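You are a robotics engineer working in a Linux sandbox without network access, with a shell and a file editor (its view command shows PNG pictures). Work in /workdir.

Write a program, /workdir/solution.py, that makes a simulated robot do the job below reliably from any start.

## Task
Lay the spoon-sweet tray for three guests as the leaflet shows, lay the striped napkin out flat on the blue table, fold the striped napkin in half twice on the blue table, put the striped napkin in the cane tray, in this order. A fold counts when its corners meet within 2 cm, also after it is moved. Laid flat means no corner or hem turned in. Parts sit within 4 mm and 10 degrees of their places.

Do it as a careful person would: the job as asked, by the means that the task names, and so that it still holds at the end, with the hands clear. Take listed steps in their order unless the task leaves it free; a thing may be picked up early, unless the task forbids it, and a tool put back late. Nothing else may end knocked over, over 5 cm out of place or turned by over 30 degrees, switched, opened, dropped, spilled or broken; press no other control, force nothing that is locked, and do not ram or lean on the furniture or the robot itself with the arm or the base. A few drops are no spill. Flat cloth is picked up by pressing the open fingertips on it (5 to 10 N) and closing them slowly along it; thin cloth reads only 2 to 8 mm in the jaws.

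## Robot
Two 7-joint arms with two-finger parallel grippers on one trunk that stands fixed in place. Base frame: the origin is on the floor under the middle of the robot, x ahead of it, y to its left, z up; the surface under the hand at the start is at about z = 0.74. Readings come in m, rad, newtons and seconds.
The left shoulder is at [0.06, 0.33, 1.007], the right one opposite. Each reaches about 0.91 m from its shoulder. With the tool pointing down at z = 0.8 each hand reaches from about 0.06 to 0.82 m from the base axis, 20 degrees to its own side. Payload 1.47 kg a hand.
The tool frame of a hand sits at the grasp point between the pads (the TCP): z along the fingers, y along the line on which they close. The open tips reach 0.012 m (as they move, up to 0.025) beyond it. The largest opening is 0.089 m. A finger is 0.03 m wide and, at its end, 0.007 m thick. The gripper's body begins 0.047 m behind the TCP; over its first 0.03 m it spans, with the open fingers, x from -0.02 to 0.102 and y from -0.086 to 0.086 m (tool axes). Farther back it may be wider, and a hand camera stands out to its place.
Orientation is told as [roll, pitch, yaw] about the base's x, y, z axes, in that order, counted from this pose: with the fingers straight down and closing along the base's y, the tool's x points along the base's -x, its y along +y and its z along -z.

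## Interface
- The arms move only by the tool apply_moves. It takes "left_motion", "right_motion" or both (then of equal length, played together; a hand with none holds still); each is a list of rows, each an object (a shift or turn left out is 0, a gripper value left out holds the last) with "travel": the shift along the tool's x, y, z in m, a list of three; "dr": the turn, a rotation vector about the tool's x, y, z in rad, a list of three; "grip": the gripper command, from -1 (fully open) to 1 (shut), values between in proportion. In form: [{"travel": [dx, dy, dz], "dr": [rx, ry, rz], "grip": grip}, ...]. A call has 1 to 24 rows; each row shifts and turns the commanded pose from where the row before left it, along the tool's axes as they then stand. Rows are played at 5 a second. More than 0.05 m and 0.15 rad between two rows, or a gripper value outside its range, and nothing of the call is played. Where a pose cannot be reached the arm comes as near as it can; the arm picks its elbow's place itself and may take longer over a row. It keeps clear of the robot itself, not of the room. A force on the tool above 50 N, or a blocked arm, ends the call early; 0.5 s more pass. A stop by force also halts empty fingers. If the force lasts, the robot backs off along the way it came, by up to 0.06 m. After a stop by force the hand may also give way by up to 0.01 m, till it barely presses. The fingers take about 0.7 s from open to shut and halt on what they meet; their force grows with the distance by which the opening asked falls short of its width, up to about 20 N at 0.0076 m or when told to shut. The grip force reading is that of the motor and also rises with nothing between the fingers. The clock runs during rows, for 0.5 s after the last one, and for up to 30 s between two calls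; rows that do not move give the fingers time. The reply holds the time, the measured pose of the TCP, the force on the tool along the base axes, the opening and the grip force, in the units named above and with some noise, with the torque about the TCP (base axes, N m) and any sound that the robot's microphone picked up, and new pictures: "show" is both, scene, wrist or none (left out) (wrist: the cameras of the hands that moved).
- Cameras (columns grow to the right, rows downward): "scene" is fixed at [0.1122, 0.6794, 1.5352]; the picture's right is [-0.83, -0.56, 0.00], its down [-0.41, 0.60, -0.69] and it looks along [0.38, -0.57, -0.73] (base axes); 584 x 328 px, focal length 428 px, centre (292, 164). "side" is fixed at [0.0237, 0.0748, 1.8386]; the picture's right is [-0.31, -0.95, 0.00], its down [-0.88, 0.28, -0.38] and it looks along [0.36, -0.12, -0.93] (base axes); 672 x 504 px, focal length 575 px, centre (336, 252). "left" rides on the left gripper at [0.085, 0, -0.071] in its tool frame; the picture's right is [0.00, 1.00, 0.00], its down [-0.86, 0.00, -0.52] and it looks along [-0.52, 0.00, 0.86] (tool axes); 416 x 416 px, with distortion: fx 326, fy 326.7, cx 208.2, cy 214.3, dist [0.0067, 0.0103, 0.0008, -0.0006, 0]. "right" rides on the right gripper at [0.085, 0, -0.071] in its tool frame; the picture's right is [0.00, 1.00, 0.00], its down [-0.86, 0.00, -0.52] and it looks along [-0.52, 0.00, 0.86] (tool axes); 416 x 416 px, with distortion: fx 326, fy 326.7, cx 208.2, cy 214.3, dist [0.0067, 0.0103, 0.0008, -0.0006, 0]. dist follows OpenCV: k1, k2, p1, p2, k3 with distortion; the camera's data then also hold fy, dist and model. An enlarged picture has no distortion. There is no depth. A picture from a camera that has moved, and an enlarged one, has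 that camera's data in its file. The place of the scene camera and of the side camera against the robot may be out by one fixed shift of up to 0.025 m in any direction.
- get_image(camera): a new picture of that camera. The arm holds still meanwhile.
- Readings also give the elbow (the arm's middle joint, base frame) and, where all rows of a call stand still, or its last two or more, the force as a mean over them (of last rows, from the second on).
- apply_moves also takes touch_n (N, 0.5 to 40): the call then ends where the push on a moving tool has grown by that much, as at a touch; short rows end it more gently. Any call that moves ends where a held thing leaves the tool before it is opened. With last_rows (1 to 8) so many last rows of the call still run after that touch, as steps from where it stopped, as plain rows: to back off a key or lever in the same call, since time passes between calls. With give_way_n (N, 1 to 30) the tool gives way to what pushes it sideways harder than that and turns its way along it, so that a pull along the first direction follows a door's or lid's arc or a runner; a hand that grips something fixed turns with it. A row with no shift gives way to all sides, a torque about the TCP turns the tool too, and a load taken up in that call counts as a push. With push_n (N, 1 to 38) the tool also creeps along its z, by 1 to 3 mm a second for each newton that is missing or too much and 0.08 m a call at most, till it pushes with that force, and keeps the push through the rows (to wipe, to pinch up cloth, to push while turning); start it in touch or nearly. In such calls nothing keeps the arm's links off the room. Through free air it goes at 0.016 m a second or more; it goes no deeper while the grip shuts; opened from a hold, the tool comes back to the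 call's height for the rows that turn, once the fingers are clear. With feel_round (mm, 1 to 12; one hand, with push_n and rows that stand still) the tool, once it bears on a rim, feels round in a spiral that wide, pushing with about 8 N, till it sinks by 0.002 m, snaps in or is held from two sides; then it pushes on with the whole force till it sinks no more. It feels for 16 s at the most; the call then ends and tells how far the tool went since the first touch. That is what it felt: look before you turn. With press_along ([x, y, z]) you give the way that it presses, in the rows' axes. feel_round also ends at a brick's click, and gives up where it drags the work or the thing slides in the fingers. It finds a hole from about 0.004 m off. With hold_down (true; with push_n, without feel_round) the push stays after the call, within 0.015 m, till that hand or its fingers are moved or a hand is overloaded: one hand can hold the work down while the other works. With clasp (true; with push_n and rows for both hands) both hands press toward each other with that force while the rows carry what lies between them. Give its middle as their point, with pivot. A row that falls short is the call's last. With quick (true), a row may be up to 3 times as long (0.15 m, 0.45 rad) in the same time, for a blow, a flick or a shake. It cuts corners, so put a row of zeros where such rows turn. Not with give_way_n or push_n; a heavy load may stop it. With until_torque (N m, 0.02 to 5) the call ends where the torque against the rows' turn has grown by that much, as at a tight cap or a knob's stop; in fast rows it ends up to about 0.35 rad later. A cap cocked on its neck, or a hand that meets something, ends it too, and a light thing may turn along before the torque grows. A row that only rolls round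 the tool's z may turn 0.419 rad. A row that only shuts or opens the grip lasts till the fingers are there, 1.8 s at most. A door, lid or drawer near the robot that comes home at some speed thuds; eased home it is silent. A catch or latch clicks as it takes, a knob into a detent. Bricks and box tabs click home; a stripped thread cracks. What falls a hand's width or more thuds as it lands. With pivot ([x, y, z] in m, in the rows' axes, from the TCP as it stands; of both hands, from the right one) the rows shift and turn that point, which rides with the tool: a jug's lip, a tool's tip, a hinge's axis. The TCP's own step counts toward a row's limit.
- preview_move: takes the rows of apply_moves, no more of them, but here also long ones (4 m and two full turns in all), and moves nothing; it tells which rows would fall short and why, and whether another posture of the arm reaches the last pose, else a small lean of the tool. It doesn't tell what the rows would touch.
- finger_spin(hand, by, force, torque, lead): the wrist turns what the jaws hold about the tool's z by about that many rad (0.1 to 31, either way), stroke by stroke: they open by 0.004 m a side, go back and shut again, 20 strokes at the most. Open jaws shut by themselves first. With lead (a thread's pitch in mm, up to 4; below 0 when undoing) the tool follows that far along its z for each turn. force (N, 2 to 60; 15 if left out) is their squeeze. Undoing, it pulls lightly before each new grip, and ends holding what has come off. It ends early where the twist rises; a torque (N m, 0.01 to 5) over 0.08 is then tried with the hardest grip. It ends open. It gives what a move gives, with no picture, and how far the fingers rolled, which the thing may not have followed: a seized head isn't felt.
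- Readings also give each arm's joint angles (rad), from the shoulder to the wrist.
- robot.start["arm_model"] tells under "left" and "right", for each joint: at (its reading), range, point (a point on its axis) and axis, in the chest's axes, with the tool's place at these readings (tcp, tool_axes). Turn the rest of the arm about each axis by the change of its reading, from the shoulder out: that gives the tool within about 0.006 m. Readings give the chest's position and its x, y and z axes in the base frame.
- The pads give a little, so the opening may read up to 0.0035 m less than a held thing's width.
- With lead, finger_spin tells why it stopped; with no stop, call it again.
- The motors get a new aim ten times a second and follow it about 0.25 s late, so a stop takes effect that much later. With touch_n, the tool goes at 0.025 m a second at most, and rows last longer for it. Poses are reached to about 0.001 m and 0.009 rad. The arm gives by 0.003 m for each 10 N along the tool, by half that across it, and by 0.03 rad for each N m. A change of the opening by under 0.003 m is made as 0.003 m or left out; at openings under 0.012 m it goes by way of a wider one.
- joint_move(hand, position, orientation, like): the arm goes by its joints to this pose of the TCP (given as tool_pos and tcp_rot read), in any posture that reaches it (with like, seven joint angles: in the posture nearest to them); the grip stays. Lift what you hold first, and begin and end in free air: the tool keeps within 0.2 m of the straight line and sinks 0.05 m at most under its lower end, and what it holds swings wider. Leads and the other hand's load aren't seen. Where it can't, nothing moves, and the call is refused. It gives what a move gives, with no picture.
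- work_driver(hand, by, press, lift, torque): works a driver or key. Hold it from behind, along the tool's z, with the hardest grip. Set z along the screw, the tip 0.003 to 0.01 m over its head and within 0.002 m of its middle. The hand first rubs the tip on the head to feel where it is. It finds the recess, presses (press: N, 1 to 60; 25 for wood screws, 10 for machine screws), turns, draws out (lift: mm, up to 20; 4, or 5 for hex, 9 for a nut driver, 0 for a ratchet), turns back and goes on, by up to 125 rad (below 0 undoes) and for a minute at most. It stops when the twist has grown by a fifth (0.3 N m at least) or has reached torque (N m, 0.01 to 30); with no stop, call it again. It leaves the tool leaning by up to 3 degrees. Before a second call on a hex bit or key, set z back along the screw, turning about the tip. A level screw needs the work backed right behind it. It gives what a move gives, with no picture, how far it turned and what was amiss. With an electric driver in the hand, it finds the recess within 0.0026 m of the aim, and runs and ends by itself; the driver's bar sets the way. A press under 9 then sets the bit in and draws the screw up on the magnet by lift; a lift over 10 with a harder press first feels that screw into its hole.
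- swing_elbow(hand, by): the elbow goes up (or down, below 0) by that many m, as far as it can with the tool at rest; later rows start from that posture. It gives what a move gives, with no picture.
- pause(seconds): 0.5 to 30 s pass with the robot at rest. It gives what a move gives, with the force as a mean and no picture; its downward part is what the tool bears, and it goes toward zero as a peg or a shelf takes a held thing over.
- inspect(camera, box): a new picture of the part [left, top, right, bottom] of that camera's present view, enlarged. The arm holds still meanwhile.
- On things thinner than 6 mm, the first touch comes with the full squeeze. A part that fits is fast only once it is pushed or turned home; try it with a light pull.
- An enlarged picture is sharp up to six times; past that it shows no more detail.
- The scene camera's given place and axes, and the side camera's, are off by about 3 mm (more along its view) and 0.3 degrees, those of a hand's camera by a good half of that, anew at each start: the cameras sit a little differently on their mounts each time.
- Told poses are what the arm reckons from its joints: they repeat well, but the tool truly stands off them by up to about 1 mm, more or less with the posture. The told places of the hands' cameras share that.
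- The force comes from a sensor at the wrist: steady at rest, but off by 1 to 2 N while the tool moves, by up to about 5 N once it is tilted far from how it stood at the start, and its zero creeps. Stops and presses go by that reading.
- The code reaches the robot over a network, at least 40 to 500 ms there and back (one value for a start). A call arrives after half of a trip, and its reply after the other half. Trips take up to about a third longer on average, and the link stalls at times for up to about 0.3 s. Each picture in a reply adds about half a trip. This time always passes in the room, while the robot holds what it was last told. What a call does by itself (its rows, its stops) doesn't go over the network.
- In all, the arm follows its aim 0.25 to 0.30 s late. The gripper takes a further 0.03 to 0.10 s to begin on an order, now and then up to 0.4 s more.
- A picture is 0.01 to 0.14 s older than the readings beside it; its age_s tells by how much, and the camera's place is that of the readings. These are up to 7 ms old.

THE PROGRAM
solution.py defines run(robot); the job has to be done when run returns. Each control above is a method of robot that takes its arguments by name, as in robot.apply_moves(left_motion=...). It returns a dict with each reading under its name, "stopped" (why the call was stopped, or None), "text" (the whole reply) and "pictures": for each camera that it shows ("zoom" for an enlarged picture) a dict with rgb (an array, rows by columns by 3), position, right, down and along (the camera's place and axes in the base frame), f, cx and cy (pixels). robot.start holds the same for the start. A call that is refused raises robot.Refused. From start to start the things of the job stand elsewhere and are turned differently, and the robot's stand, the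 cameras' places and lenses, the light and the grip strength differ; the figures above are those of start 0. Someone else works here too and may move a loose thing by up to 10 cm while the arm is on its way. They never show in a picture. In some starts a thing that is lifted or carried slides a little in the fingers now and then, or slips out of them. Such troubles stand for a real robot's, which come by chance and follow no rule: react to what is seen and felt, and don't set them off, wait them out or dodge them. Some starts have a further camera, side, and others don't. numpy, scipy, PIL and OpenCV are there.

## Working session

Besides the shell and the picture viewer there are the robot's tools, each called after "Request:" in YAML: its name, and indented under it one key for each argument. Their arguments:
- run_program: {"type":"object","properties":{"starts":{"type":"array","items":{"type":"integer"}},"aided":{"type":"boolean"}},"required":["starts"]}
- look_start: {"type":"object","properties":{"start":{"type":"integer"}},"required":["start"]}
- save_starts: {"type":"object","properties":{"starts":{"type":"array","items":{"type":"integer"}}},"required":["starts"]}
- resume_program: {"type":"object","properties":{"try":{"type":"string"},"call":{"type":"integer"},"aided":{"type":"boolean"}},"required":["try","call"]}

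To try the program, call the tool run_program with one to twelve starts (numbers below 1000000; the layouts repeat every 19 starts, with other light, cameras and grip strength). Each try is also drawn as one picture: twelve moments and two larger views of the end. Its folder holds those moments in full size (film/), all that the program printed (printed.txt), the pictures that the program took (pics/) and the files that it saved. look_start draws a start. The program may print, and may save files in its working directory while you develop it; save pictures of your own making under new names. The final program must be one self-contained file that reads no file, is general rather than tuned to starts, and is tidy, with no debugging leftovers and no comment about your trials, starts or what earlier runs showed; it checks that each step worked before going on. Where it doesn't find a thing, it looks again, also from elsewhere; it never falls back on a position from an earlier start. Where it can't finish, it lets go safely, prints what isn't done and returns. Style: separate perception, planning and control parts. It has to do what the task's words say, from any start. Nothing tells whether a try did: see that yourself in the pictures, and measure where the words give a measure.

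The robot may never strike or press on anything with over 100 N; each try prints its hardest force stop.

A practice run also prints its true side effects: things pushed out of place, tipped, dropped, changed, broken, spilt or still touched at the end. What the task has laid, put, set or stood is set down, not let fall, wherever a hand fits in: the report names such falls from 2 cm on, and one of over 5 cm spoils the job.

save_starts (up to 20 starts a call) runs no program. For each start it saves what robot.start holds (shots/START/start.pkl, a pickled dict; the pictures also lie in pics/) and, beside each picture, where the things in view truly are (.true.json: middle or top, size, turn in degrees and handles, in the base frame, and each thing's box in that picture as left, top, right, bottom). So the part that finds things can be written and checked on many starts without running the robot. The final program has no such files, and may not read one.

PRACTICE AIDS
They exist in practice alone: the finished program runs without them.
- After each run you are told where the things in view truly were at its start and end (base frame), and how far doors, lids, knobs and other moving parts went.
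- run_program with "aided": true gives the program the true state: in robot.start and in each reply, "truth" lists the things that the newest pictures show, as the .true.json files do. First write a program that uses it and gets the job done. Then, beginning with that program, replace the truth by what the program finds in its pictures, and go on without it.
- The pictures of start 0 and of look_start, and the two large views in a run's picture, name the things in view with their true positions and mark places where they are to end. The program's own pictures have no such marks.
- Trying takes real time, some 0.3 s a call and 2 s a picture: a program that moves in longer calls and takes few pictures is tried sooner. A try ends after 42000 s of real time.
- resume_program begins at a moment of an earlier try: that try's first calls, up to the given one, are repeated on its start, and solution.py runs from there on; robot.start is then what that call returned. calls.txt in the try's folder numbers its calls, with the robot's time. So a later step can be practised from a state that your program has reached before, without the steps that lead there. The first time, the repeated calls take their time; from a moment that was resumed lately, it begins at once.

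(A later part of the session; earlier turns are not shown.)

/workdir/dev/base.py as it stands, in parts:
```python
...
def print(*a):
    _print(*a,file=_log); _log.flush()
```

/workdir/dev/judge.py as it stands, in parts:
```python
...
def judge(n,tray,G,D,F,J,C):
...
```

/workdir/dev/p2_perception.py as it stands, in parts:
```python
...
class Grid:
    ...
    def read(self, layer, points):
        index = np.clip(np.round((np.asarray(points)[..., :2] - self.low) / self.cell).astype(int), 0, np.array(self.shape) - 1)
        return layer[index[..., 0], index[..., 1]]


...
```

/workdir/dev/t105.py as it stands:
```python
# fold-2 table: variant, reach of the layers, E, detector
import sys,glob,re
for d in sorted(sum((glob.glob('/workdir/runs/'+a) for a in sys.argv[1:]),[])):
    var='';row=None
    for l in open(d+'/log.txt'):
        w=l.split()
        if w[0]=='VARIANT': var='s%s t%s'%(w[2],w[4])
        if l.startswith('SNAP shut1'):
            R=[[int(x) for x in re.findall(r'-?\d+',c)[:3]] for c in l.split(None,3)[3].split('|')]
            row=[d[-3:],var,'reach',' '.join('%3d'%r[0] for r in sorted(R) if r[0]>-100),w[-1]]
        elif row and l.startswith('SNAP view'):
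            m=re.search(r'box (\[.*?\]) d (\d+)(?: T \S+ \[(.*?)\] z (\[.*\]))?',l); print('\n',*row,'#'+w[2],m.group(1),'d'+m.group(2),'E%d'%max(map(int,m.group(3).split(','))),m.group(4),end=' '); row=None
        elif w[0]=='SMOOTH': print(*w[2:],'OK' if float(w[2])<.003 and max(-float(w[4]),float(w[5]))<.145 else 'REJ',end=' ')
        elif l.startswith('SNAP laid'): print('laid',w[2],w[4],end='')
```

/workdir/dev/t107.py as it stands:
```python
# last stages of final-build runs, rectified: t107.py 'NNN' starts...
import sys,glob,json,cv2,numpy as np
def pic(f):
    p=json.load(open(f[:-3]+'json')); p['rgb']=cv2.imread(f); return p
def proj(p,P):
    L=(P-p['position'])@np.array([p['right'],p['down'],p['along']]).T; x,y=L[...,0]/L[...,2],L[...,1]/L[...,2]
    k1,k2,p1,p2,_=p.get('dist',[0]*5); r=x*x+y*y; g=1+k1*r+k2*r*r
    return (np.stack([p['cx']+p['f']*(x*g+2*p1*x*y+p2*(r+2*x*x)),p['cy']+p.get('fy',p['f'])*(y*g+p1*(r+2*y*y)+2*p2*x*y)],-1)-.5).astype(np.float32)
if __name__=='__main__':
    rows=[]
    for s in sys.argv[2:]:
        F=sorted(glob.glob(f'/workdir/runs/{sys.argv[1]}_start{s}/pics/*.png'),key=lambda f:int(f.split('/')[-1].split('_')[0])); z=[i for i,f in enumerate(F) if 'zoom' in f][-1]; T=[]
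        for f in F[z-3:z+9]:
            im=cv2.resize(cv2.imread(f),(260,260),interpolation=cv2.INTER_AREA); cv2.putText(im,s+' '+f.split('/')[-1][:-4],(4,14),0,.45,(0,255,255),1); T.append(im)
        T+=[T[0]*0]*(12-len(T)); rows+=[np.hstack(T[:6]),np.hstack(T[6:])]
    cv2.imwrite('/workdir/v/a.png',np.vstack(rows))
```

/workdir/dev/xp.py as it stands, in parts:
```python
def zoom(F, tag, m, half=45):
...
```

View /workdir/v/a.png

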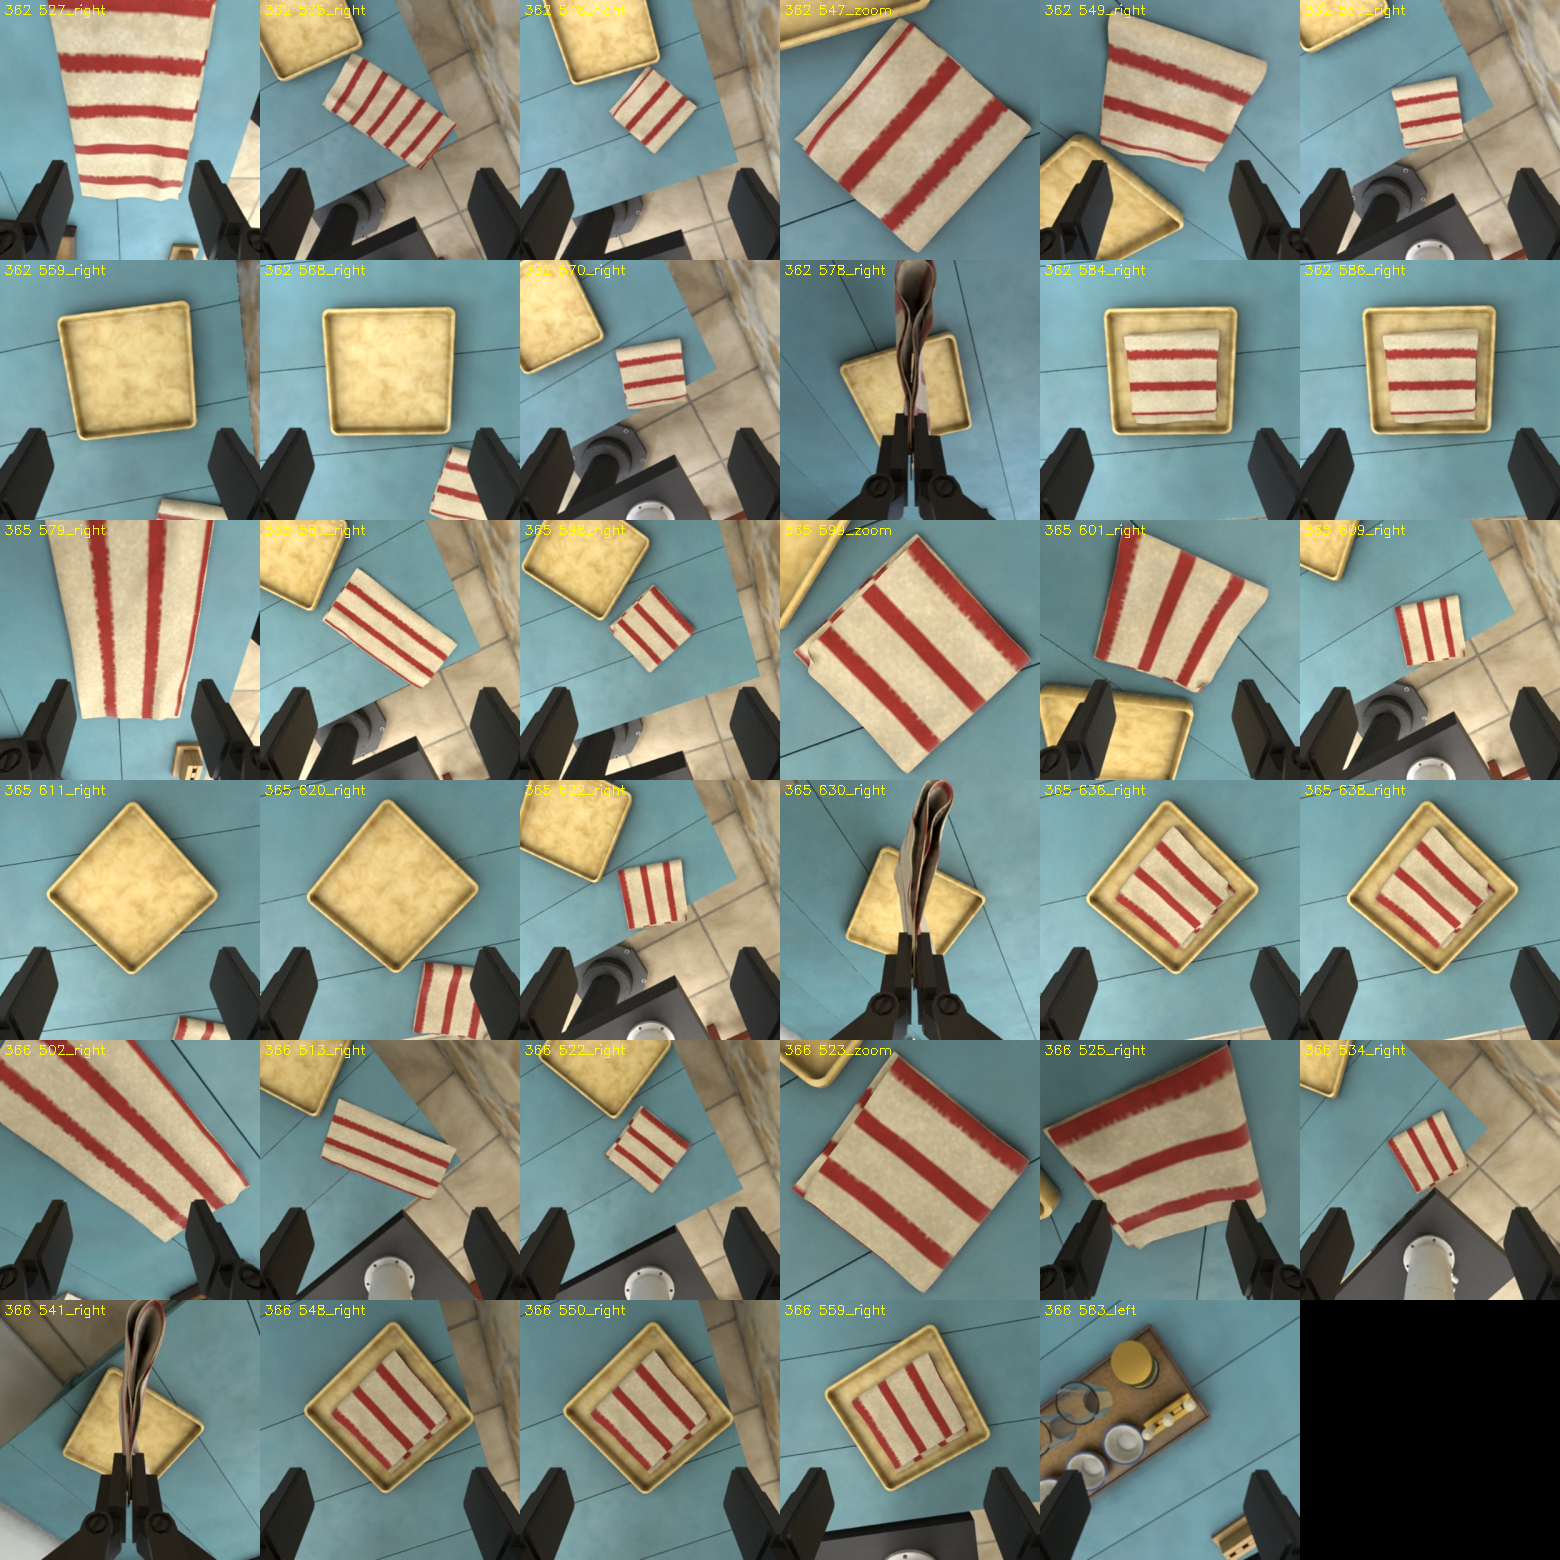

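```bash
cd /workdir/dev; cat > t108.py <<'EOF'
from t107 import *
import re,judge
ENDS={}
judge.judge=lambda n,*a: ENDS.__setitem__(n,np.array(a[-1])/1000)
exec(open('j%s.py'%sys.argv[1]).read())
T=[]
for s,C in ENDS.items():
    F=sorted(glob.glob(f'/workdir/runs/{sys.argv[1]}_start{s}/pics/*.png'),key=lambda f:int(f.split('/')[-1].split('_')[0])); Z=[i for i,f in enumerate(F) if 'zoom' in f]; z=Z[-1]
    p=pic(F[z]); im=p['rgb']; warm=(im[...,2].astype(int)-im[...,0]>10).astype(np.uint8); n,l=cv2.connectedComponents(warm); m=l==l[im.shape[0]//2,im.shape[1]//2]; ys,xs=np.nonzero(m); y=ys[xs.argmin()]
    a=cv2.resize(im[y-50:y+50,:100],(260,260),interpolation=cv2.INTER_CUBIC); cv2.putText(a,'%d x%d'%(s,len(Z)),(4,14),0,.5,(0,255,255),1)
    best=None
    for f in F[z+3:]:
        p=pic(f)
        if 'right' in f and abs(p['position'][2]-1.07)<.02 and p['position'][1]<-.1: best=p
    u=(np.arange(260)-130)*.00025; c=C.mean(0); P=np.stack([c[0]-u[:,None]+0*u,c[1]-u[None]+0*u[:,None],np.full((260,260),.75)],-1)
    uv=proj(best,P); b=cv2.remap(best['rgb'],uv,None,cv2.INTER_CUBIC)
    for k in np.argsort(C[:,2]):
        q=proj(best,C[k]); i,j=np.unravel_index(np.linalg.norm(uv-q,axis=-1).argmin(),(260,260)); cv2.circle(b,(int(j),int(i)),2,(0,200,0),-1); cv2.putText(b,'%.0f'%(1000*C[k,2]-745),(int(j)+3,int(i)),0,.35,(120,0,0),1)
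    cv2.putText(b,'E%.0f'%(1000*np.linalg.norm(C[:,None]-C,axis=-1).max()),(4,14),0,.5,(0,0,0),1); T+=[a,b]
cv2.imwrite('/workdir/v/a.png',np.vstack([np.hstack(T[i:i+6]) for i in range(0,len(T),6)]))
EOF
python3 t108.py 078; python3 t105.py '076*'; cat t91.py
```

```text
 323 s1 t0 reach  16  23 w2.0 #188 [142 144] d4 E9 [3 8 1 2] 0.0007 shade -0.04 0.03 OK 
 330 s0 t0 reach   5   7 w1.9 #253 [144 144] d10 E12 [11 10  5  1] 0.0000 shade -0.05 0.04 OK 
 331 s0 t0 reach  20  22 w2.4 #144 [143 145] d6 E18 [1 1 1 1] 0.0838 shade -0.01 0.10 REJ 
 331 s0 t0 reach  16  23 w2.4 #242 [146 147] d15 E17 [2 1 8 1] 0.0002 shade -0.04 0.06 OK 
 331 s0 t0 reach  14  23 w2.0 #458 [141 143] d4 E9 [12 10  8 12] 0.0000 shade -0.03 0.07 OK 
 331 s0 t0 reach   8  21 w2.4 #583 [145 146] d7 E17 [ 2 10  5  4] 0.0000 shade -0.10 0.10 OK laid True E17
 335 s1 t1 reach  20  21 w1.9 #132 [144 146] d6 E9 [1 2 3 1] 0.0003 shade -0.00 0.06 OK 
 335 s1 t1 reach  17  23 w1.9 #260 [141 147] d5 E11 [2 3 4 7] 0.0000 shade -0.04 0.04 OK 
 335 s1 t1 reach  17  18 w1.9 #373 [145 145] d4 E8 [2 2 8 1] 0.0016 shade -0.00 0.07 OK 
 335 s1 t1 reach  12  20 w1.9 #478 [145 154] d9 E22 [ 2  3 18  1] 0.0019 shade -0.11 0.04 OK laid True E16
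 341 s1 t0 reach  20  24 w2.0 #340 [144 145] d7 E15 [2 1 8 1] 0.1112 shade -0.01 0.09 REJ 
 341 s1 t0 reach  15  19 w2.0 #666 [144 144] d9 E15 [13  2 10 10] 0.0003 shade -0.07 0.01 OK laid True E16
 343 s0 t1 reach  -3  20 w2.1 #402 [144 145] d2 E25 [14 17  1  7] 0.0011 shade -0.28 0.03 REJ 
 343 s0 t1 reach  15  20 w2.1 #590 [142 144] d2 E18 [ 1 18 17 11] 0.0020 shade -0.22 0.05 REJ 
 343 s0 t1 reach  -2  15 w2.1 #735 [141 146] d3 E18 [ 8  4  3 16] 0.0000 shade -0.05 0.05 OK laid True E21
 345 s1 t1 reach  18  25 w2.2 #220 [145 146] d6 E16 [8 4 1 7] 0.0000 shade -0.00 0.10 OK 
 357 s1 t1 reach  14  25 w2.5 #414 [141 144] d3 E17 [ 1  2  7 16] 0.0000 shade -0.18 0.08 REJ 
 357 s1 t1 reach  18  21 w2.0 #644 [141 145] d4 E12 [ 9 11 12  1] 0.0012 shade -0.04 0.06 OK laid True E11
 358 s0 t1 reach  14  19 w2.0 #146 [143 145] d3 E15 [7 0 2 2] 0.0000 shade -0.01 0.08 OK 
 358 s0 t1 reach  13  20 w2.0 #506 [144 144] d2 E12 [ 1 10 12  9] 0.0012 shade -0.07 0.08 OK laid True E11
 370 s1 t0 reach   1  25 w2.6 #266 [142 143] d4 E23 [ 8 15  1  5] 0.0001 shade -0.20 0.02 REJ 
 370 s1 t0 reach  19  22 w1.9 #459 [142 145] d9 E10 [3 2 1 4] 0.0000 shade -0.09 0.04 OK laid True E13
 371 s0 t1 reach  10  12 w2.4 #254 [141 145] d15 E11 [11  1  4  4] 0.0000 shade -0.08 0.07 OK 
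 371 s0 t1 reach  15  19 w2.0 #507 [142 144] d9 E20 [14 15 21  1] 0.0000 shade -0.12 0.02 OK laid True E18
 372 s0 t0 reach  20  24 w2.0 #188 [143 145] d2 E28 [19 26  1  2] 0.0776 shade -0.20 0.02 REJ # corners through the folds, in the cloth's own frame: a = beyond the end/open edge of fold 2, b = beyond the open side of fold 1, z
import sys,glob,re,pickle
from lib import *
from t5 import scene_of
for d in sorted(glob.glob('/workdir/runs/'+sys.argv[1])):
    on=False; rows=[]
    for l in open(d+'/log.txt'):
        w=l.split()
        if w[0]=='FOLD': on=True; ref=None; print(d[-3:])
        if w[0] in('TUG','SPAN','ALL'): on=False
        if on and w[0]=='SNAP' and w[1] in('view','laid'):
            n=int(w[2] if w[1]=='view' else w[3]); p=pickle.load(open(f'{d}/c{n:03d}.pkl','rb')); t=[t for t in p['truth'] if t['name']=='striped napkin']
            if not t: continue
            C=np.array(t[0]['own_corners']); c=np.array(t[0]['centre']); E=max(dist(u,v) for u in C for v in C)
            if E>0.1:
                k=np.argsort(-(C[:,:2]@heading(0.9))); far,near=k[:2],k[2:]
                if ref is None: order=[*far[np.argsort(C[far,2])],*near[np.argsort(-C[near,2])]]; ref=1
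                A=unit((C[far].mean(0)-C[near].mean(0))[:2]); Bv=turn2(np.pi/2)@A
                R=np.c_[np.abs((C-c)[:,:2]@A)-0.135,(C-c)[:,:2]@Bv-0.0675,C[:,2]-0.74]
            else:
                m=C[order[0]]; yaw=bearing((m-c)[:2])-np.pi/4
                R=np.c_[(C-m)[:,:2]@turn2(yaw),C[:,2]-0.74]
            print('  %4d'%n,*['%4.0f%4.0f%4.0f|'%tuple(1000*r) for r in R[order]],'E%.0f'%(1000*E) if E<0.1 else '')Traceback (most recent call last):
  File "/workdir/dev/t108.py", line 10, in <module>
    a=cv2.resize(im[y-50:y+50,:100],(260,260),interpolation=cv2.INTER_CUBIC); cv2.putText(a,'%d x%d'%(s,len(Z)),(4,14),0,.5,(0,255,255),1)
cv2.error: OpenCV(4.12.0) /io/opencv/modules/imgproc/src/resize.cpp:4208: error: (-215:Assertion failed) !ssize.empty() in function 'resize'
```

View /workdir/v/a.png

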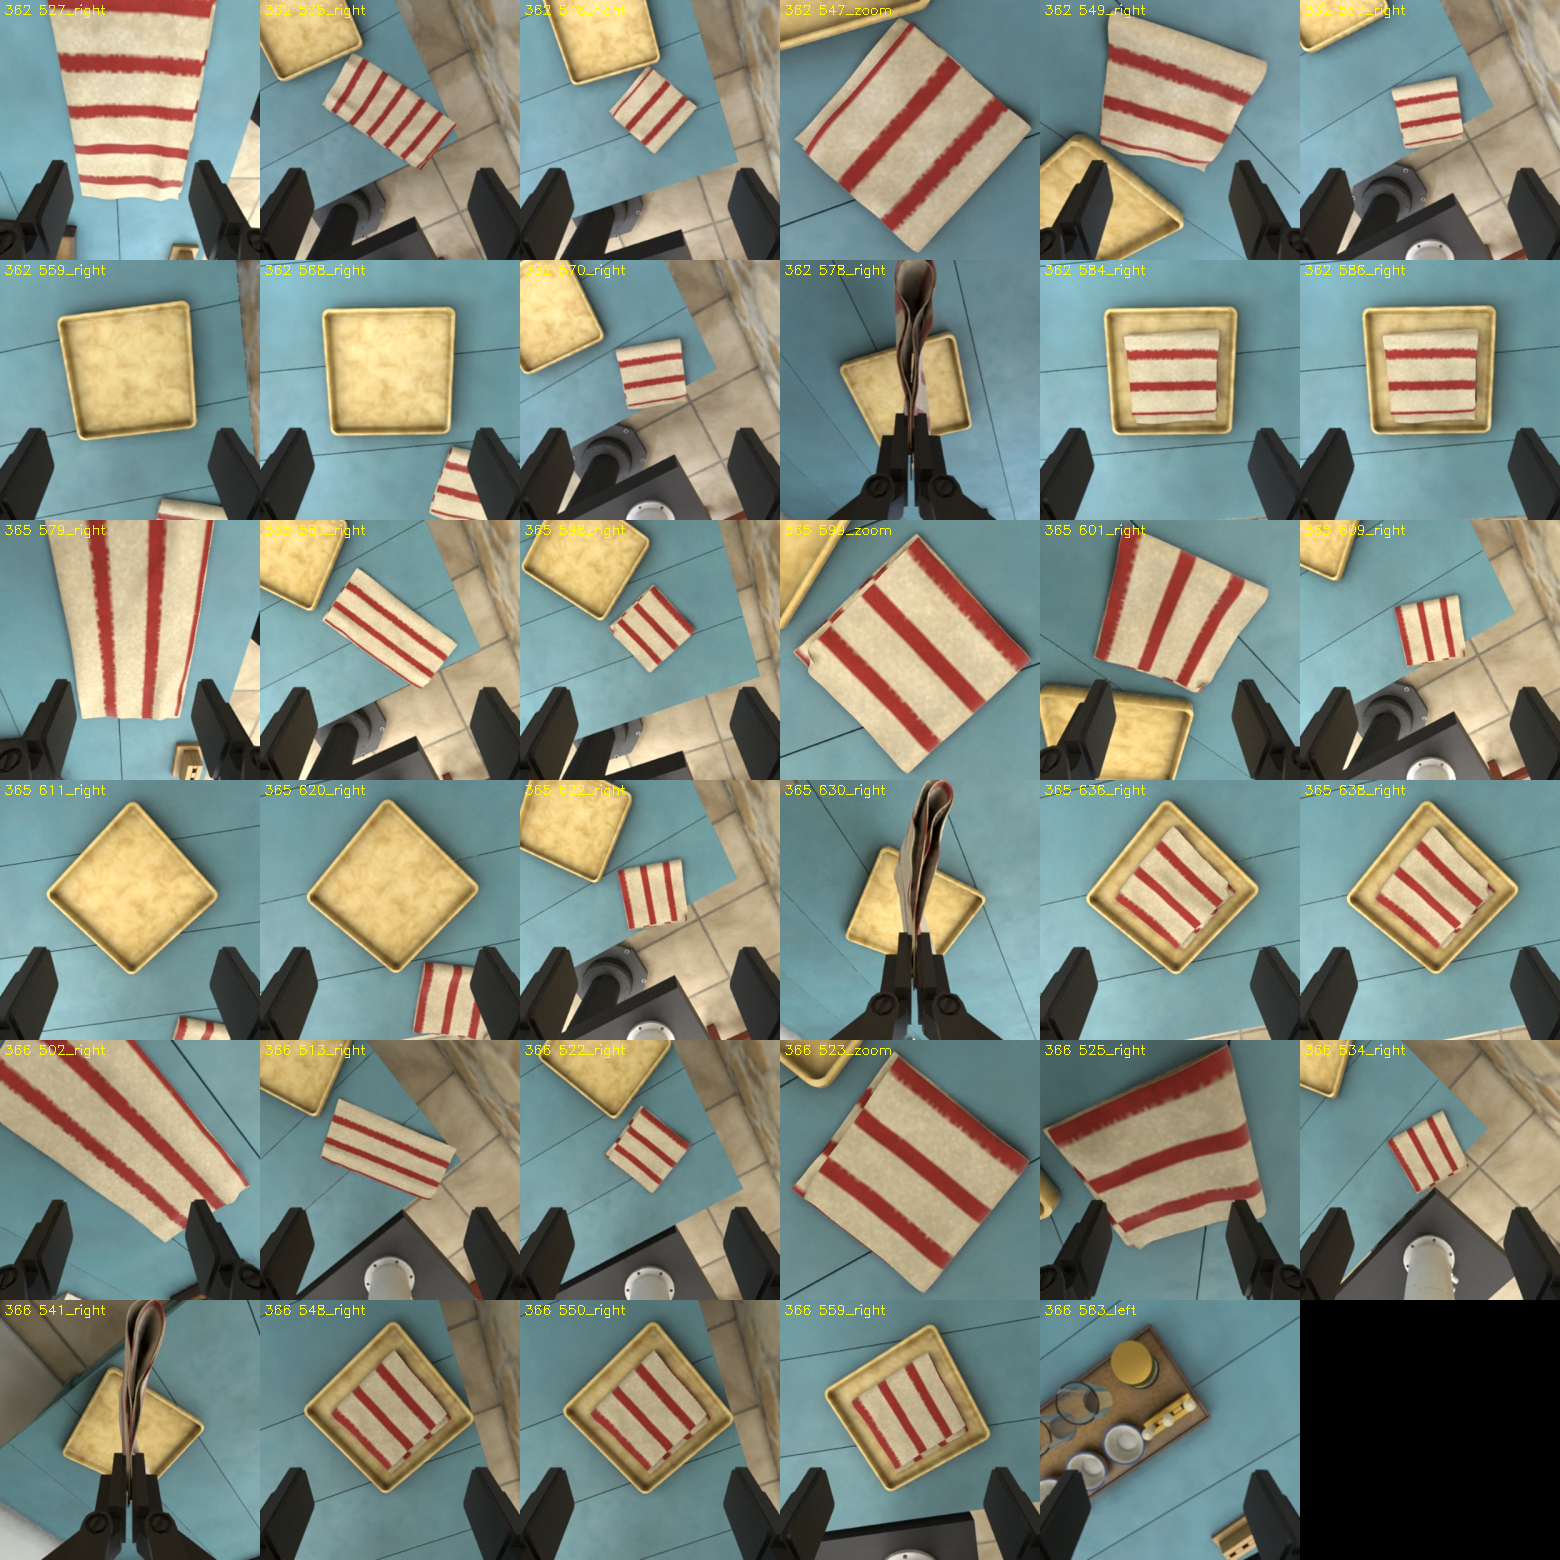

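```bash
cd /workdir/dev; sed -i 's/y=ys\[xs.argmin()\]/k=abs(ys-im.shape[0]\/2)<70; y=ys[k][xs[k].argmin()]/' t108.py; python3 t108.py 078 && python3 t91.py '076*'
```

```text
323
   167    2  -3   1|    1  -4   4|    5  -4   4|    2  -2   1| 
   177   -1  -3   1|   -0  -5   4|    4  -4  -5|   -2  -4 -11| 
   188    0   0   1|    1  -0   2|    5  -1   3|   -2   1   8| E9
323
   403    5 -18   2|  -10   1  13|    3 -10   1|    2  -8   1| 
   405    5 -18   2|  -10   1  13|    3 -10   1|    2  -8   1| 
330
   233    2  -3   1|    0  -9   5|   -1  -8   2|    5  -4   1| 
   242    1  -3   1|   -0 -10   6|   -5  -8  -5|    1  -5 -11| 
   253    0   0   1|   -0  -5   5|   -6  -1  10|   -6   1  11| E12
331
   123    0  -3   1|    6  -6   3|   -1  -7   9|    1  -2   5| 
   133   -2  -3   1|    5  -6   3|   -3  -6   8|   -1  -2   3| 
   144    0   0   1|    7  -3   1|   16  -8   1|   15  -4   1| E18
   155    0   0   1|    6  -2   1|   16  -8   1|    2  16   1| E28
331
   221    1  -4   4|    4  -3   6|    2  -5  11|    0  -2   1| 
   231    0  -5   4|    3  -4   5|    2  -6   8|   -1  -3  -3| 
   242    0   0   1|    2   2   2|   16  -3   1|   11  -0   8| E17
331
   437    1  -7   9|   -1  -3  10|   -0  -4   1|    5  -5   1| 
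   447    0  -8   8|   -3  -5   9|   -2  -6  -7|    3  -7  -4| 
   458    0   0   8|   -2   4  10|   -7   4  12|    2   4  12| E9
331
   553    5  -6   3|   -0  -7   4|    5 -10   9|   -2  -4   8| 
   563    3  -6   3|   -2  -7   4|    2  -7  -2|  -10  -5 -16| 
   572    3  -5   3|   -2  -7   4|    2  -8   2|   -8  -4 -13| 
   583    0   0   2|   -3   0   4|   11  -7   5|   -4  -1  10| E17
   594    0   0  -3|   -3   1   3|   11  -7   3|   -5  -2   9| E17
   607    0   0  -3|   -3   1   3|   11  -7   3|   -5  -2   9| E17
   621    0   0   9|   -4  -2  10|    6  -8  14|  -10  -3  15| E17
335
   111    2  -3   1|    6  -5   2|    0  -5   8|    2  -4   6| 
   121    1  -3   1|    5  -5   3|    0  -4   2|    2  -4  -3| 
   132    0   0   1|    4  -1   1|    9  -1   2|    9   1   3| E9
335
   225    1  -4   5|   -1  -4   7|    6  -7   7|    2  -3   1| 
   236    1  -5   6|   -1  -4   8|    5  -6   3|   -1  -3  -6| 
   249    2  -5   6|   -1  -5   8|    6  -7   2|    0  -3  -6| 
   260    0   0   2|   -1   0   3|    2   3   4|   -6   8   7| E11
335
   352    3  -3   1|    3  -6   2|   -2  -7   2|    4  -4   1| 
   362    1  -3   1|    2  -7   2|   -3  -5   0|    1  -5 -11| 
   373    0   0   1|   -0  -2   2|    1   2   2|    1   3   8| E8
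335
   458    1  -4   1|    1  -5   2|   -2  -5   8|    1  -3   1| 
   468    0  -4   1|   -0  -5   2|   -4  -5   5|   -2  -3  -4| 
   478    0   0   1|    1  -0   2|    0   5   3|   -8  11  18| E22
   489    0   0  -4|    0   0  -2|   -1   6  -1|  -10  13  15| E25
   503    0   0   6|    1  -3   7|   -1  -1   7|   -9   5  17| E16
341
   320   -0  -3   1|    7  -5   2|   -2  -5   8|   -2  -4   1| 
   329   -2  -3   2|    5  -5   2|   -3  -3   2|   -6  -5 -14| 
   340    0   0   1|    7  -2   2|   14  -5   1|    8  -2   8| E15
   350    0   0   1|    7  -2   2|   14  -6   2|    8  -3   9| E15
341
   646   -4  -0   3|    2 -11  12|    0  -6   8|    2  -6   1| 
   655   -6   1   2|    0 -10  11|   -3  -4   7|   -2  -5  -5| 
   666    0   0   2|    7 -10  10|    6 -12  10|    1  -9  13| E15
   678    0   0  -4|    9  -9   6|    6 -12   5|    1  -7   8| E16
   691    0   0  -4|    9  -9   6|    6 -12   5|    1  -7   8| E16
   705    0   0   7|    6  -9  14|    3 -15  10|   -3 -11  12| E16
343
   380    7  -2   1|   -7 -10  15|    2  -6   1|    6  -6   1| 
   391    6  -5   1|   -7 -12  15|   -7 -11 -17|    2  -6 -10| 
   402    0   0   1|  -10  -4   7|  -16 -11  17|    3  -0  14| E25
   413    0   0   1|   -8  -4   6|  -15 -11  17|    4  -1  14| E24
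343
   568    3  -2   2|  -10 -11  15|    2  -8   6|    1  -6   6| 
   578    1  -3   2|  -10 -11  15|    2  -6  -2|    0  -8  -6| 
   590    0   0   1|   -9  -7  11|   -2  -1  17|   -5  -1  18| E18
   601    0   0   1|  -10  -7  11|   -2  -1  17|   -6  -1  19| E19
343
   714    0  -7   7|    0  -4   7|    2  -4   6|    3  -6   1| 
   724    0  -8   7|   -0  -4   7|   -3  -2 -10|   -7 -10 -17| 
   735    0   0   4|   -0   1   3|    1   4   8|  -12  -4  16| E18
   746    0   0  -5|   -1   1  -5|    0   4   0|  -11  -3  11| E19
   757    0   0   2|   -0   1   1|    0   4   6|  -12  -4  15| E19
   770    0   0   2|   -0   1   1|    0   4   6|  -12  -4  15| E19
   784    0   0   8|   -2   1   7|   -1   4  13|  -15  -6  21| E21
345
   199    5  -2   1|   -5  -6   9|    6  -5   6|    2  -3   2| 
   209    5  -3   1|   -6  -6   9|    4  -4  -2|    0  -5  -5| 
   220    0   0   1|   -7  -0   4|    8   3   8|   -0   4   7| E16
357
   394    3  -5   1|    2  -5   2|    2  -4   8|    0  -6   2| 
   403    1  -3   1|    1  -4   2|    1  -2   5|   -1  -4  -1| 
   414    0   0   1|    0   0   2|    0   1   7|   -9   0  16| E17
   424    0   0   1|    0   0   2|    0   1   7|   -9   1  15| E16
357
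   624   -2  -5   1|   -2  -7  11|    4  -6   3|    6  -6   2| 
   633   -3  -4   1|   -2  -7  11|    2  -5   2|    5  -5   1| 
   644    0   0   1|   -0  -1   9|    5  -1  11|    4  -1  12| E12
   655    0   0 -13|    7   2  -1|   11   1  -1|   10   1   0| E17
   668    0   0 -13|    7   2  -1|   11   1  -1|   10   1   0| E17
   682    0   0   6|   -1   0  13|    3  -2  14|    3  -3  16| E11
358
   125   -4  -4   1|    5  -4   2|    0  -4   8|    0  -4   3| 
   135   -4  -4   1|    4  -5   3|   -2  -3   3|   -1  -6  -5| 
   146    0   0   0|    9   0   2|   15   0   2|   12   1   7| E15
358
   485    5  -4   1|   -5  -8  11|    5  -5   7|   -0  -8   5| 
   495    3  -4   1|   -6  -8  11|    4  -4   4|   -1  -8   2| 
   506    0   0   1|   -7  -5   9|    1   0  12|   -8  -2  10| E12
   517    0   0 -14|   -2  -2   3|    5   3   4|   -4   1   5| E20
   531    0   0   6|   -2  -2  11|    2   1  13|   -8  -2  12| E11
370
   243    3  -3   2|   -7  -7  17|    2  -4   7|    0  -7   1| 
   255    2  -5   2|   -8  -7  16|    1  -2  -4|  -10 -10 -15| 
   266    0   0   1|   -7  -0   5|    3  -0   8|  -16  -9  15| E23
   277    0   0   1|   -8   0   5|    2   0   9|  -16 -10  15| E23
370
   436    3  -4   1|    3  -4   2|   -1  -3  13|   -0  -4   2| 
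   448    1  -4   1|    1  -4   2|   -3  -4  11|   -3  -4   0| 
   459    0   0   1|    0   0   2|    1  -8   3|   -5  -9   4| E10
   470    0   0 -11|    0   0 -10|    2  -7  -6|   -5  -8  -2| E13
   484    0   0   6|    1   0   6|    1  -8   7|   -6 -10   9| E13
371
   223    1  -5   1|    1  -4   3|   -4  -7  12|    5  -3   1| 
   234   -1  -5   1|   -1  -3   3|   -4  -5   7|    3  -3  -8| 
   243   -2  -4   1|   -3  -3   2|   -5  -5  11|    3  -2  -3| 
   254    0   0   1|    0   1   4|   -9  -1   4|   -4   3  11| E11
371
   474   -5  -8   1|    2  -3   8|    0  -6  10|    4  -6   1| 
   487   -9  -7   1|   -1  -3   8|   -3  -4   4|   -2  -7 -11| 
   496   -9  -7   0|   -0  -3   8|   -1  -4   7|   -0  -6  -8| 
   507    0   0   1|    6   2  14|    1   2  15|   -3   1  21| E20
   519    0   0 -14|   16  11  -1|   11   9   2|    8  10  14| E31
   533    0   0   6|   14  11  12|    9   8  13|    4   7  19| E18
372
   166   -0  -8   1|    3  -5   3|    1 -11   1|    2  -1   1| 
   177    0  -8   1|    4  -6   4|   -2 -12  -6|   -2  -2  -8| 
   188    0   0   1|    2   2   2|    3 -12  26|    6   2  19| E28
   199    0   0   1|    2   2   2|    5 -15  22|   11   0  13| E27
```

View /workdir/v/a.png

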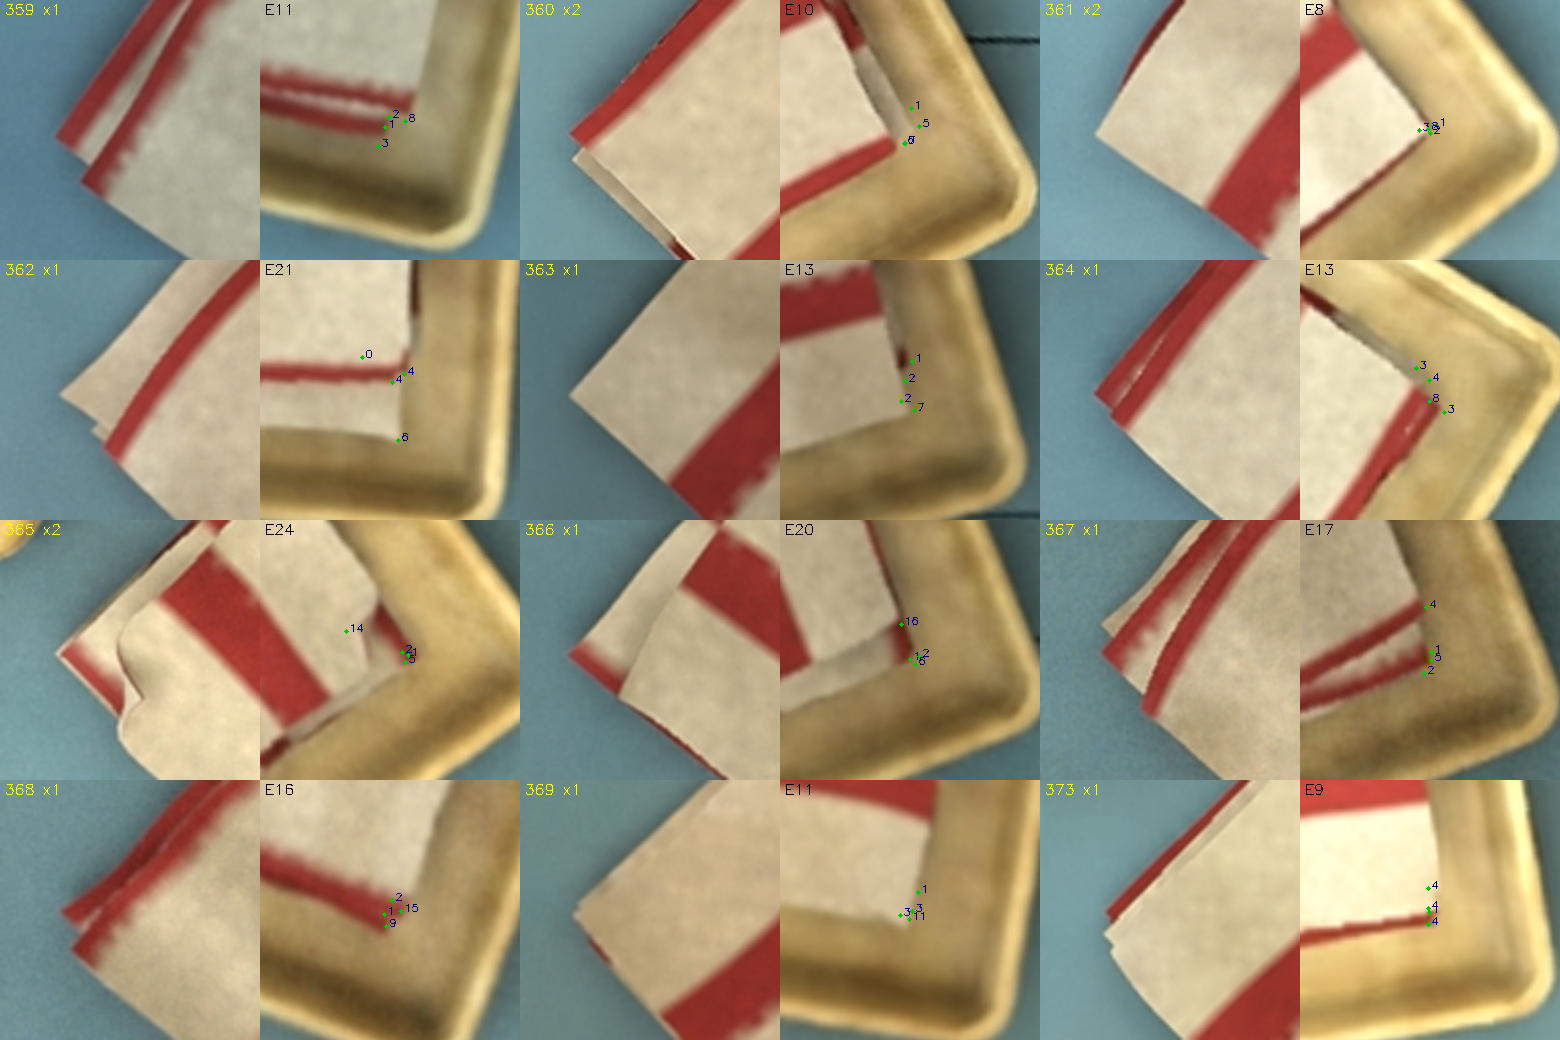

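```bash
cd /workdir/dev; for d in ../runs/076*; do v=$(grep VARIANT $d/log.txt | cut -d' ' -f3); grep "SNAP shut1" $d/log.txt | sed "s/^/${d: -3} s$v /" | python3 -c "
import sys,re
for l in sys.stdin:
    w=l.split(None,5); C=[[int(x) for x in re.findall(r'-?\d+',c)[:3]] for c in w[5].split('|')]
    print(w[0],w[1],w[4],[c for c in C if c[0]>-100],l.split()[-1])"; done; sed -n 1,75p p3_planning.py; cat mock.py; python3 - <<'EOF'
import glob,cv2,numpy as np
T=[]
for s in (360,361,365):
    f=sorted(glob.glob(f'/workdir/runs/078_start{s}/pics/*zoom.png'))[0]; T.append(cv2.imread(f))
cv2.imwrite('/workdir/v/a.png',np.hstack(T))
EOF
```

```text
323 s1 182 [[23, 2, 14], [16, 1, 16]] w2.0
330 s0 247 [[7, 1, 23], [5, 1, 19]] w1.9
331 s0 138 [[20, 1, 13], [22, 1, 14]] w2.4
331 s0 236 [[23, 1, 15], [16, 1, 18]] w2.4
331 s0 452 [[23, 1, 16], [14, 1, 17]] w2.0
331 s0 577 [[8, 1, 13], [21, 1, 8]] w2.4
335 s1 126 [[21, 2, 17], [20, 1, 16]] w1.9
335 s1 254 [[23, 1, 18], [17, 1, 22]] w1.9
335 s1 367 [[17, 1, 18], [18, 0, 19]] w1.9
335 s1 473 [[20, 1, 20], [12, 1, 23]] w1.9
341 s1 334 [[24, 2, 11], [20, 1, 11]] w2.0
341 s1 660 [[15, 1, 14], [19, 1, 12]] w2.0
343 s0 396 [[20, 0, 20], [-3, -11, 9]] w2.1
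343 s0 583 [[15, 1, 17], [20, 1, 14]] w2.1
343 s0 729 [[15, 1, 18], [-2, 0, 9]] w2.1
345 s1 214 [[25, 1, 17], [18, 0, 17]] w2.2
357 s1 408 [[25, 1, 14], [14, 0, 17]] w2.5
357 s1 638 [[21, 1, 14], [18, 1, 14]] w2.0
358 s0 140 [[14, 0, 18], [19, 1, 18]] w2.0
358 s0 500 [[13, 0, 15], [20, 1, 18]] w2.0
370 s1 260 [[25, 2, 15], [1, 1, 7]] w2.6
370 s1 453 [[22, 1, 11], [19, 1, 8]] w1.9
371 s0 248 [[12, 1, 17], [10, 2, 14]] w2.4
371 s0 501 [[19, 1, 15], [15, 0, 16]] w2.0
372 s0 182 [[24, 1, 12], [20, 0, 4]] w2.0


# ======================================================================================
# Planning
# ======================================================================================

PARKED = {"left": Pose([0.25, 0.62, 1.10], 4.1), "right": Pose([0.25, -0.62, 1.10], 2.2)}
EASY_REACH = {"left": np.array([0.46, 0.25]), "right": np.array([0.46, -0.25])}
SHARED_REACH = np.array([0.35, 0.15])
SURVEY_SPOTS = {"left": [(0.38, 0.32), (0.38, 0.08), (0.62, 0.08), (0.84, 0.14), (0.62, 0.32), (0.62, 0.55), (0.38, 0.55)],
                "right": [(0.38, -0.45), (0.62, -0.45), (0.62, -0.18), (0.38, -0.18)]}
TILTS = (0.0, -0.2, 0.2, -0.4, 0.4, -0.55)
TILT_COST = 5.0


@dataclass
class Grip:
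    """How a kind is held: its width, the room left on each side before and after, and how high the fingertips are."""
    width: float
    room_before: float
    room_after: float
    tips_at: float

    def opening(self, room):
        return self.width + 2 * room

    def holds(self, opening):
        return abs(opening - self.width + 0.0015) < 0.004


GRIPS = {"jar": Grip(0.049, 0.008, 0.004, 0.032), "glass": Grip(0.0475, 0.008, 0.004, 0.047),
         "dish": Grip(0.058, 0.007, 0.003, 0.018), "fork": Grip(0.0105, 0.01, 0.007, 0.072),
         "fallen jar": Grip(0.049, 0.012, 0.006, 0.009), "fallen glass": Grip(0.045, 0.016, 0.006, 0.009)}
RIGHTING_LEANS = (0.95, -0.6)


def hand_points(opening):
    """Points on the outside of fingers, gripper, camera and wrist, in the tool's frame."""
    tip = tip_length(opening)
    points = [(x, side * min(opening / 2 + out, 0.086), tip - back) for side in (-1, 1) for x in (-0.015, 0, 0.015)
              for out, back in ((0, 0), (0.007, 0), (0.013, 0.01), (0.013, 0.025), (0.014, 0.04),
                                (0.022, 0.052), (0.034, 0.064), (0.048, 0.078))]
    points += [(x, y, -0.047) for x in (-0.022, 0, 0.022) for y in np.linspace(-0.05, 0.05, 5)]
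    points += [(x, y, z) for x, z in ((-0.046, -0.07), (0.068, -0.06), (0.09, -0.052), (0.103, -0.075))
               for y in (-0.018, 0, 0.018)]
    points += [(*(0.055 * heading(angle)), z) for angle in np.arange(8) * np.pi / 4 for z in (-0.11, -0.17, -0.24)]
    return np.array(points)


def clearance(poses, body, solids):
    """For each pose, the least distance from points that ride with the tool to the solids."""
    points = np.array([pose.p + body @ pose.R.T for pose in poses])
    least = np.full(len(poses), 1.0)
    for solid in solids:
        if solid.gap(np.array([pose.xy for pose in poses])).min() > 0.2:
            continue
        gap, over = solid.gap(points), points[..., 2] - TABLE_Z - solid.lift - solid.kind.height
        apart = np.hypot(np.maximum(gap, 0), np.maximum(over, 0)) + np.minimum(np.maximum(gap, over), 0)
        least = np.minimum(least, apart.min(1))
    return least


def apart_from(solids, thing):
    """The solids without the thing itself, what it stands on, and the forks in its row."""
    return [solid for solid in solids if solid.gap(thing.xy) > (0.05 if solid.kind is thing.kind is FORK else 0)]


def room_alone(hand, pose):
    """The margin of a pose that one hand takes while the other is parked."""
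    margin = reach_margin(hand, pose)
    return min(margin, arms_apart({**PARKED, hand: pose}) - 0.036) if margin > 0 and SIDE[hand] * pose.p[1] < 0 else margin


def grasp_pose(thing, yaw, tilt):
    grip = GRIPS[thing.kind.name]
# kinematic stand-in, only to catch exceptions
import sys; sys.path.insert(0,'/workdir/dev')
from t5 import *
import lib
class Mock:
    class Refused(Exception): pass
    def __init__(s,v):
        s.start=dict(v.picture['readings']); s.r=dict(s.start); s.v=v; s.n=0; s.floor=0.026; s.held=0.002; s.calls=[]
    def put(s,h,p,R):
        s.r[h+'_tool_pos']=list(p); s.r[h+'_tcp_rot']=list(Rotation.from_matrix(R@TOOL_DOWN).as_euler('xyz'))
        P=Pose.from_axes(p,R,0); j=list(s.r[h+'_joint angles']); j[6]=(arm_posture(h,P)[2]-np.pi)*SIDE[h]; j[2]=0; s.r[h+'_joint angles']=j
    def apply_moves(s,touch_n=None,**kw):
        s.n+=1; s.r=dict(s.r,stopped=None,text=''); L=set()
        for h in HANDS:
            rows=kw.get(h+'_motion')
            if rows is None: continue
            assert 1<=len(rows)<=24; L.add(len(rows))
            p=np.array(s.r[h+'_tool_pos']); R=Rotation.from_euler('xyz',s.r[h+'_tcp_rot']).as_matrix()@TOOL_DOWN
            for r in rows:
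                t=np.array(r.get('travel',[0,0,0])); d=np.array(r.get('dr',[0,0,0.])); assert np.linalg.norm(t)<=0.05 and np.linalg.norm(d)<=0.15 and abs(r.get('grip',0))<=1 and len(t)==3,r
                p=p+R@t; R=R@rotation(d)
                if 'grip' in r: s.r[h+'_width']=max((1-r['grip'])/2*MAX_OPENING,s.held); s.r[h+'_grip_force']=20*(r['grip']>0.95)
                if touch_n and p[2]-TABLE_Z<s.floor: p[2]=TABLE_Z+s.floor; s.r['stopped']='as was asked'; break
            s.put(h,p,R); s.calls.append((h,Pose.from_axes(p,R,0),reach_margin(h,Pose.from_axes(p,R,0))))
        assert len(L)==1
        return s.r
    def get_image(s,camera): return {'pictures':{camera:s.v.picture}}
    def pause(s,**k): return s.r
    swing_elbow=joint_move=pause
def setup(d,n):
    for l in open(d+'/log.txt'):
        if l.startswith('SITE'): x=[float(a) for a in re.findall(r'-?\d+\.\d*',l)]; site=Thing(NAPKIN,np.array(x[:2]),x[2])
    v=load(f'{d}/c{n:03d}.pkl'); t=[t for t in v.truth if t['name']=='striped napkin'][0]
    S=scene_of(d); S.loose=[]; S.seated=[(k,p) for k in (JAR,GLASS,DISH) for p in POCKETS[k.name]]; S.forks_in_block=[]; S.forks_in_rack=list(SLOTS)
    O=[q for q in S.solids() if q is not S.basket]; pv=plan_pivot(site,O); S.basket.xy=S.basket.xy+plan_shift(S.basket,site,pv,S.table,O)
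    B=Bench(Mock(v)); B.scene=S; F=NapkinFolder(B,lambda:None); F.basket_home=S.basket.xy+0.1; F.basket_aside=S.basket.xy.copy(); F.site=site; F.pivot=pv; F.spine=0.0; c=Cloth([v],Grid.around(t['centre'][:2],0.28,0.001),S); F.view=lambda:c
    return F,c
def attempt(f,*a):
    try: return f(*a)
    except (Setback,Trouble) as e: print(f.__name__,type(e).__name__,e)
if __name__=='__main__':
    d='/workdir/runs/031_start160'
    F,c=setup(d,486); F.flatten(c)
    F,c=setup(d,347); F.flatten(c); F.flatten(c)
    for i in range(3): F.flatten(c)
    F.turn(c,3.0,F.site.xy)
    F,c=setup('/workdir/runs/045_start247',652); F.flatten(c); F.flatten(c)
    F,c=setup(d,401); F.fold(c); print(F.spines)
    F,c=setup(d,416); F.spines=[0.0]; F.give_up_folds(c); F.last_share=1; F.flatten(c)
    F,c=setup(d,416); F.spines=[1.57]; attempt(F.fold_across,c)
    F.spines=[1.57]; F.push_out=lambda cloth,h: replace(h(cloth),xy=scooping_place(F.scene.table)-0.026*heading(SCOOP_YAW),inward=SCOOP_YAW); attempt(F.fold_across,c); print(F.spines,min(m for h,p,m in F.arms.robot.calls))
    F.find_basket=lambda: F.bench.look('right'); F.arms.robot.held=0.004; F.scene.refresh=lambda *a,**k: True
    c2=setup(d,431)[1]; F.view=lambda:c2; attempt(F.stow,c2)
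    F.spines=[0,1.57]; F.arms.robot.held=0.0; attempt(F.stow,c2)
    F.arms.robot.held=0.004; g=F.fetch.__globals__; _s=g['stripes_in']; g['stripes_in']=lambda v,s: Thing(NAPKIN,s.basket.xy); attempt(F.fetch); g['stripes_in']=_s
    attempt(F.slide_basket,F.scene.basket.xy+0.05)
    F.bench.calibrated=set(HANDS); F.plan_room(); attempt(F.make_room); print('ok')
```

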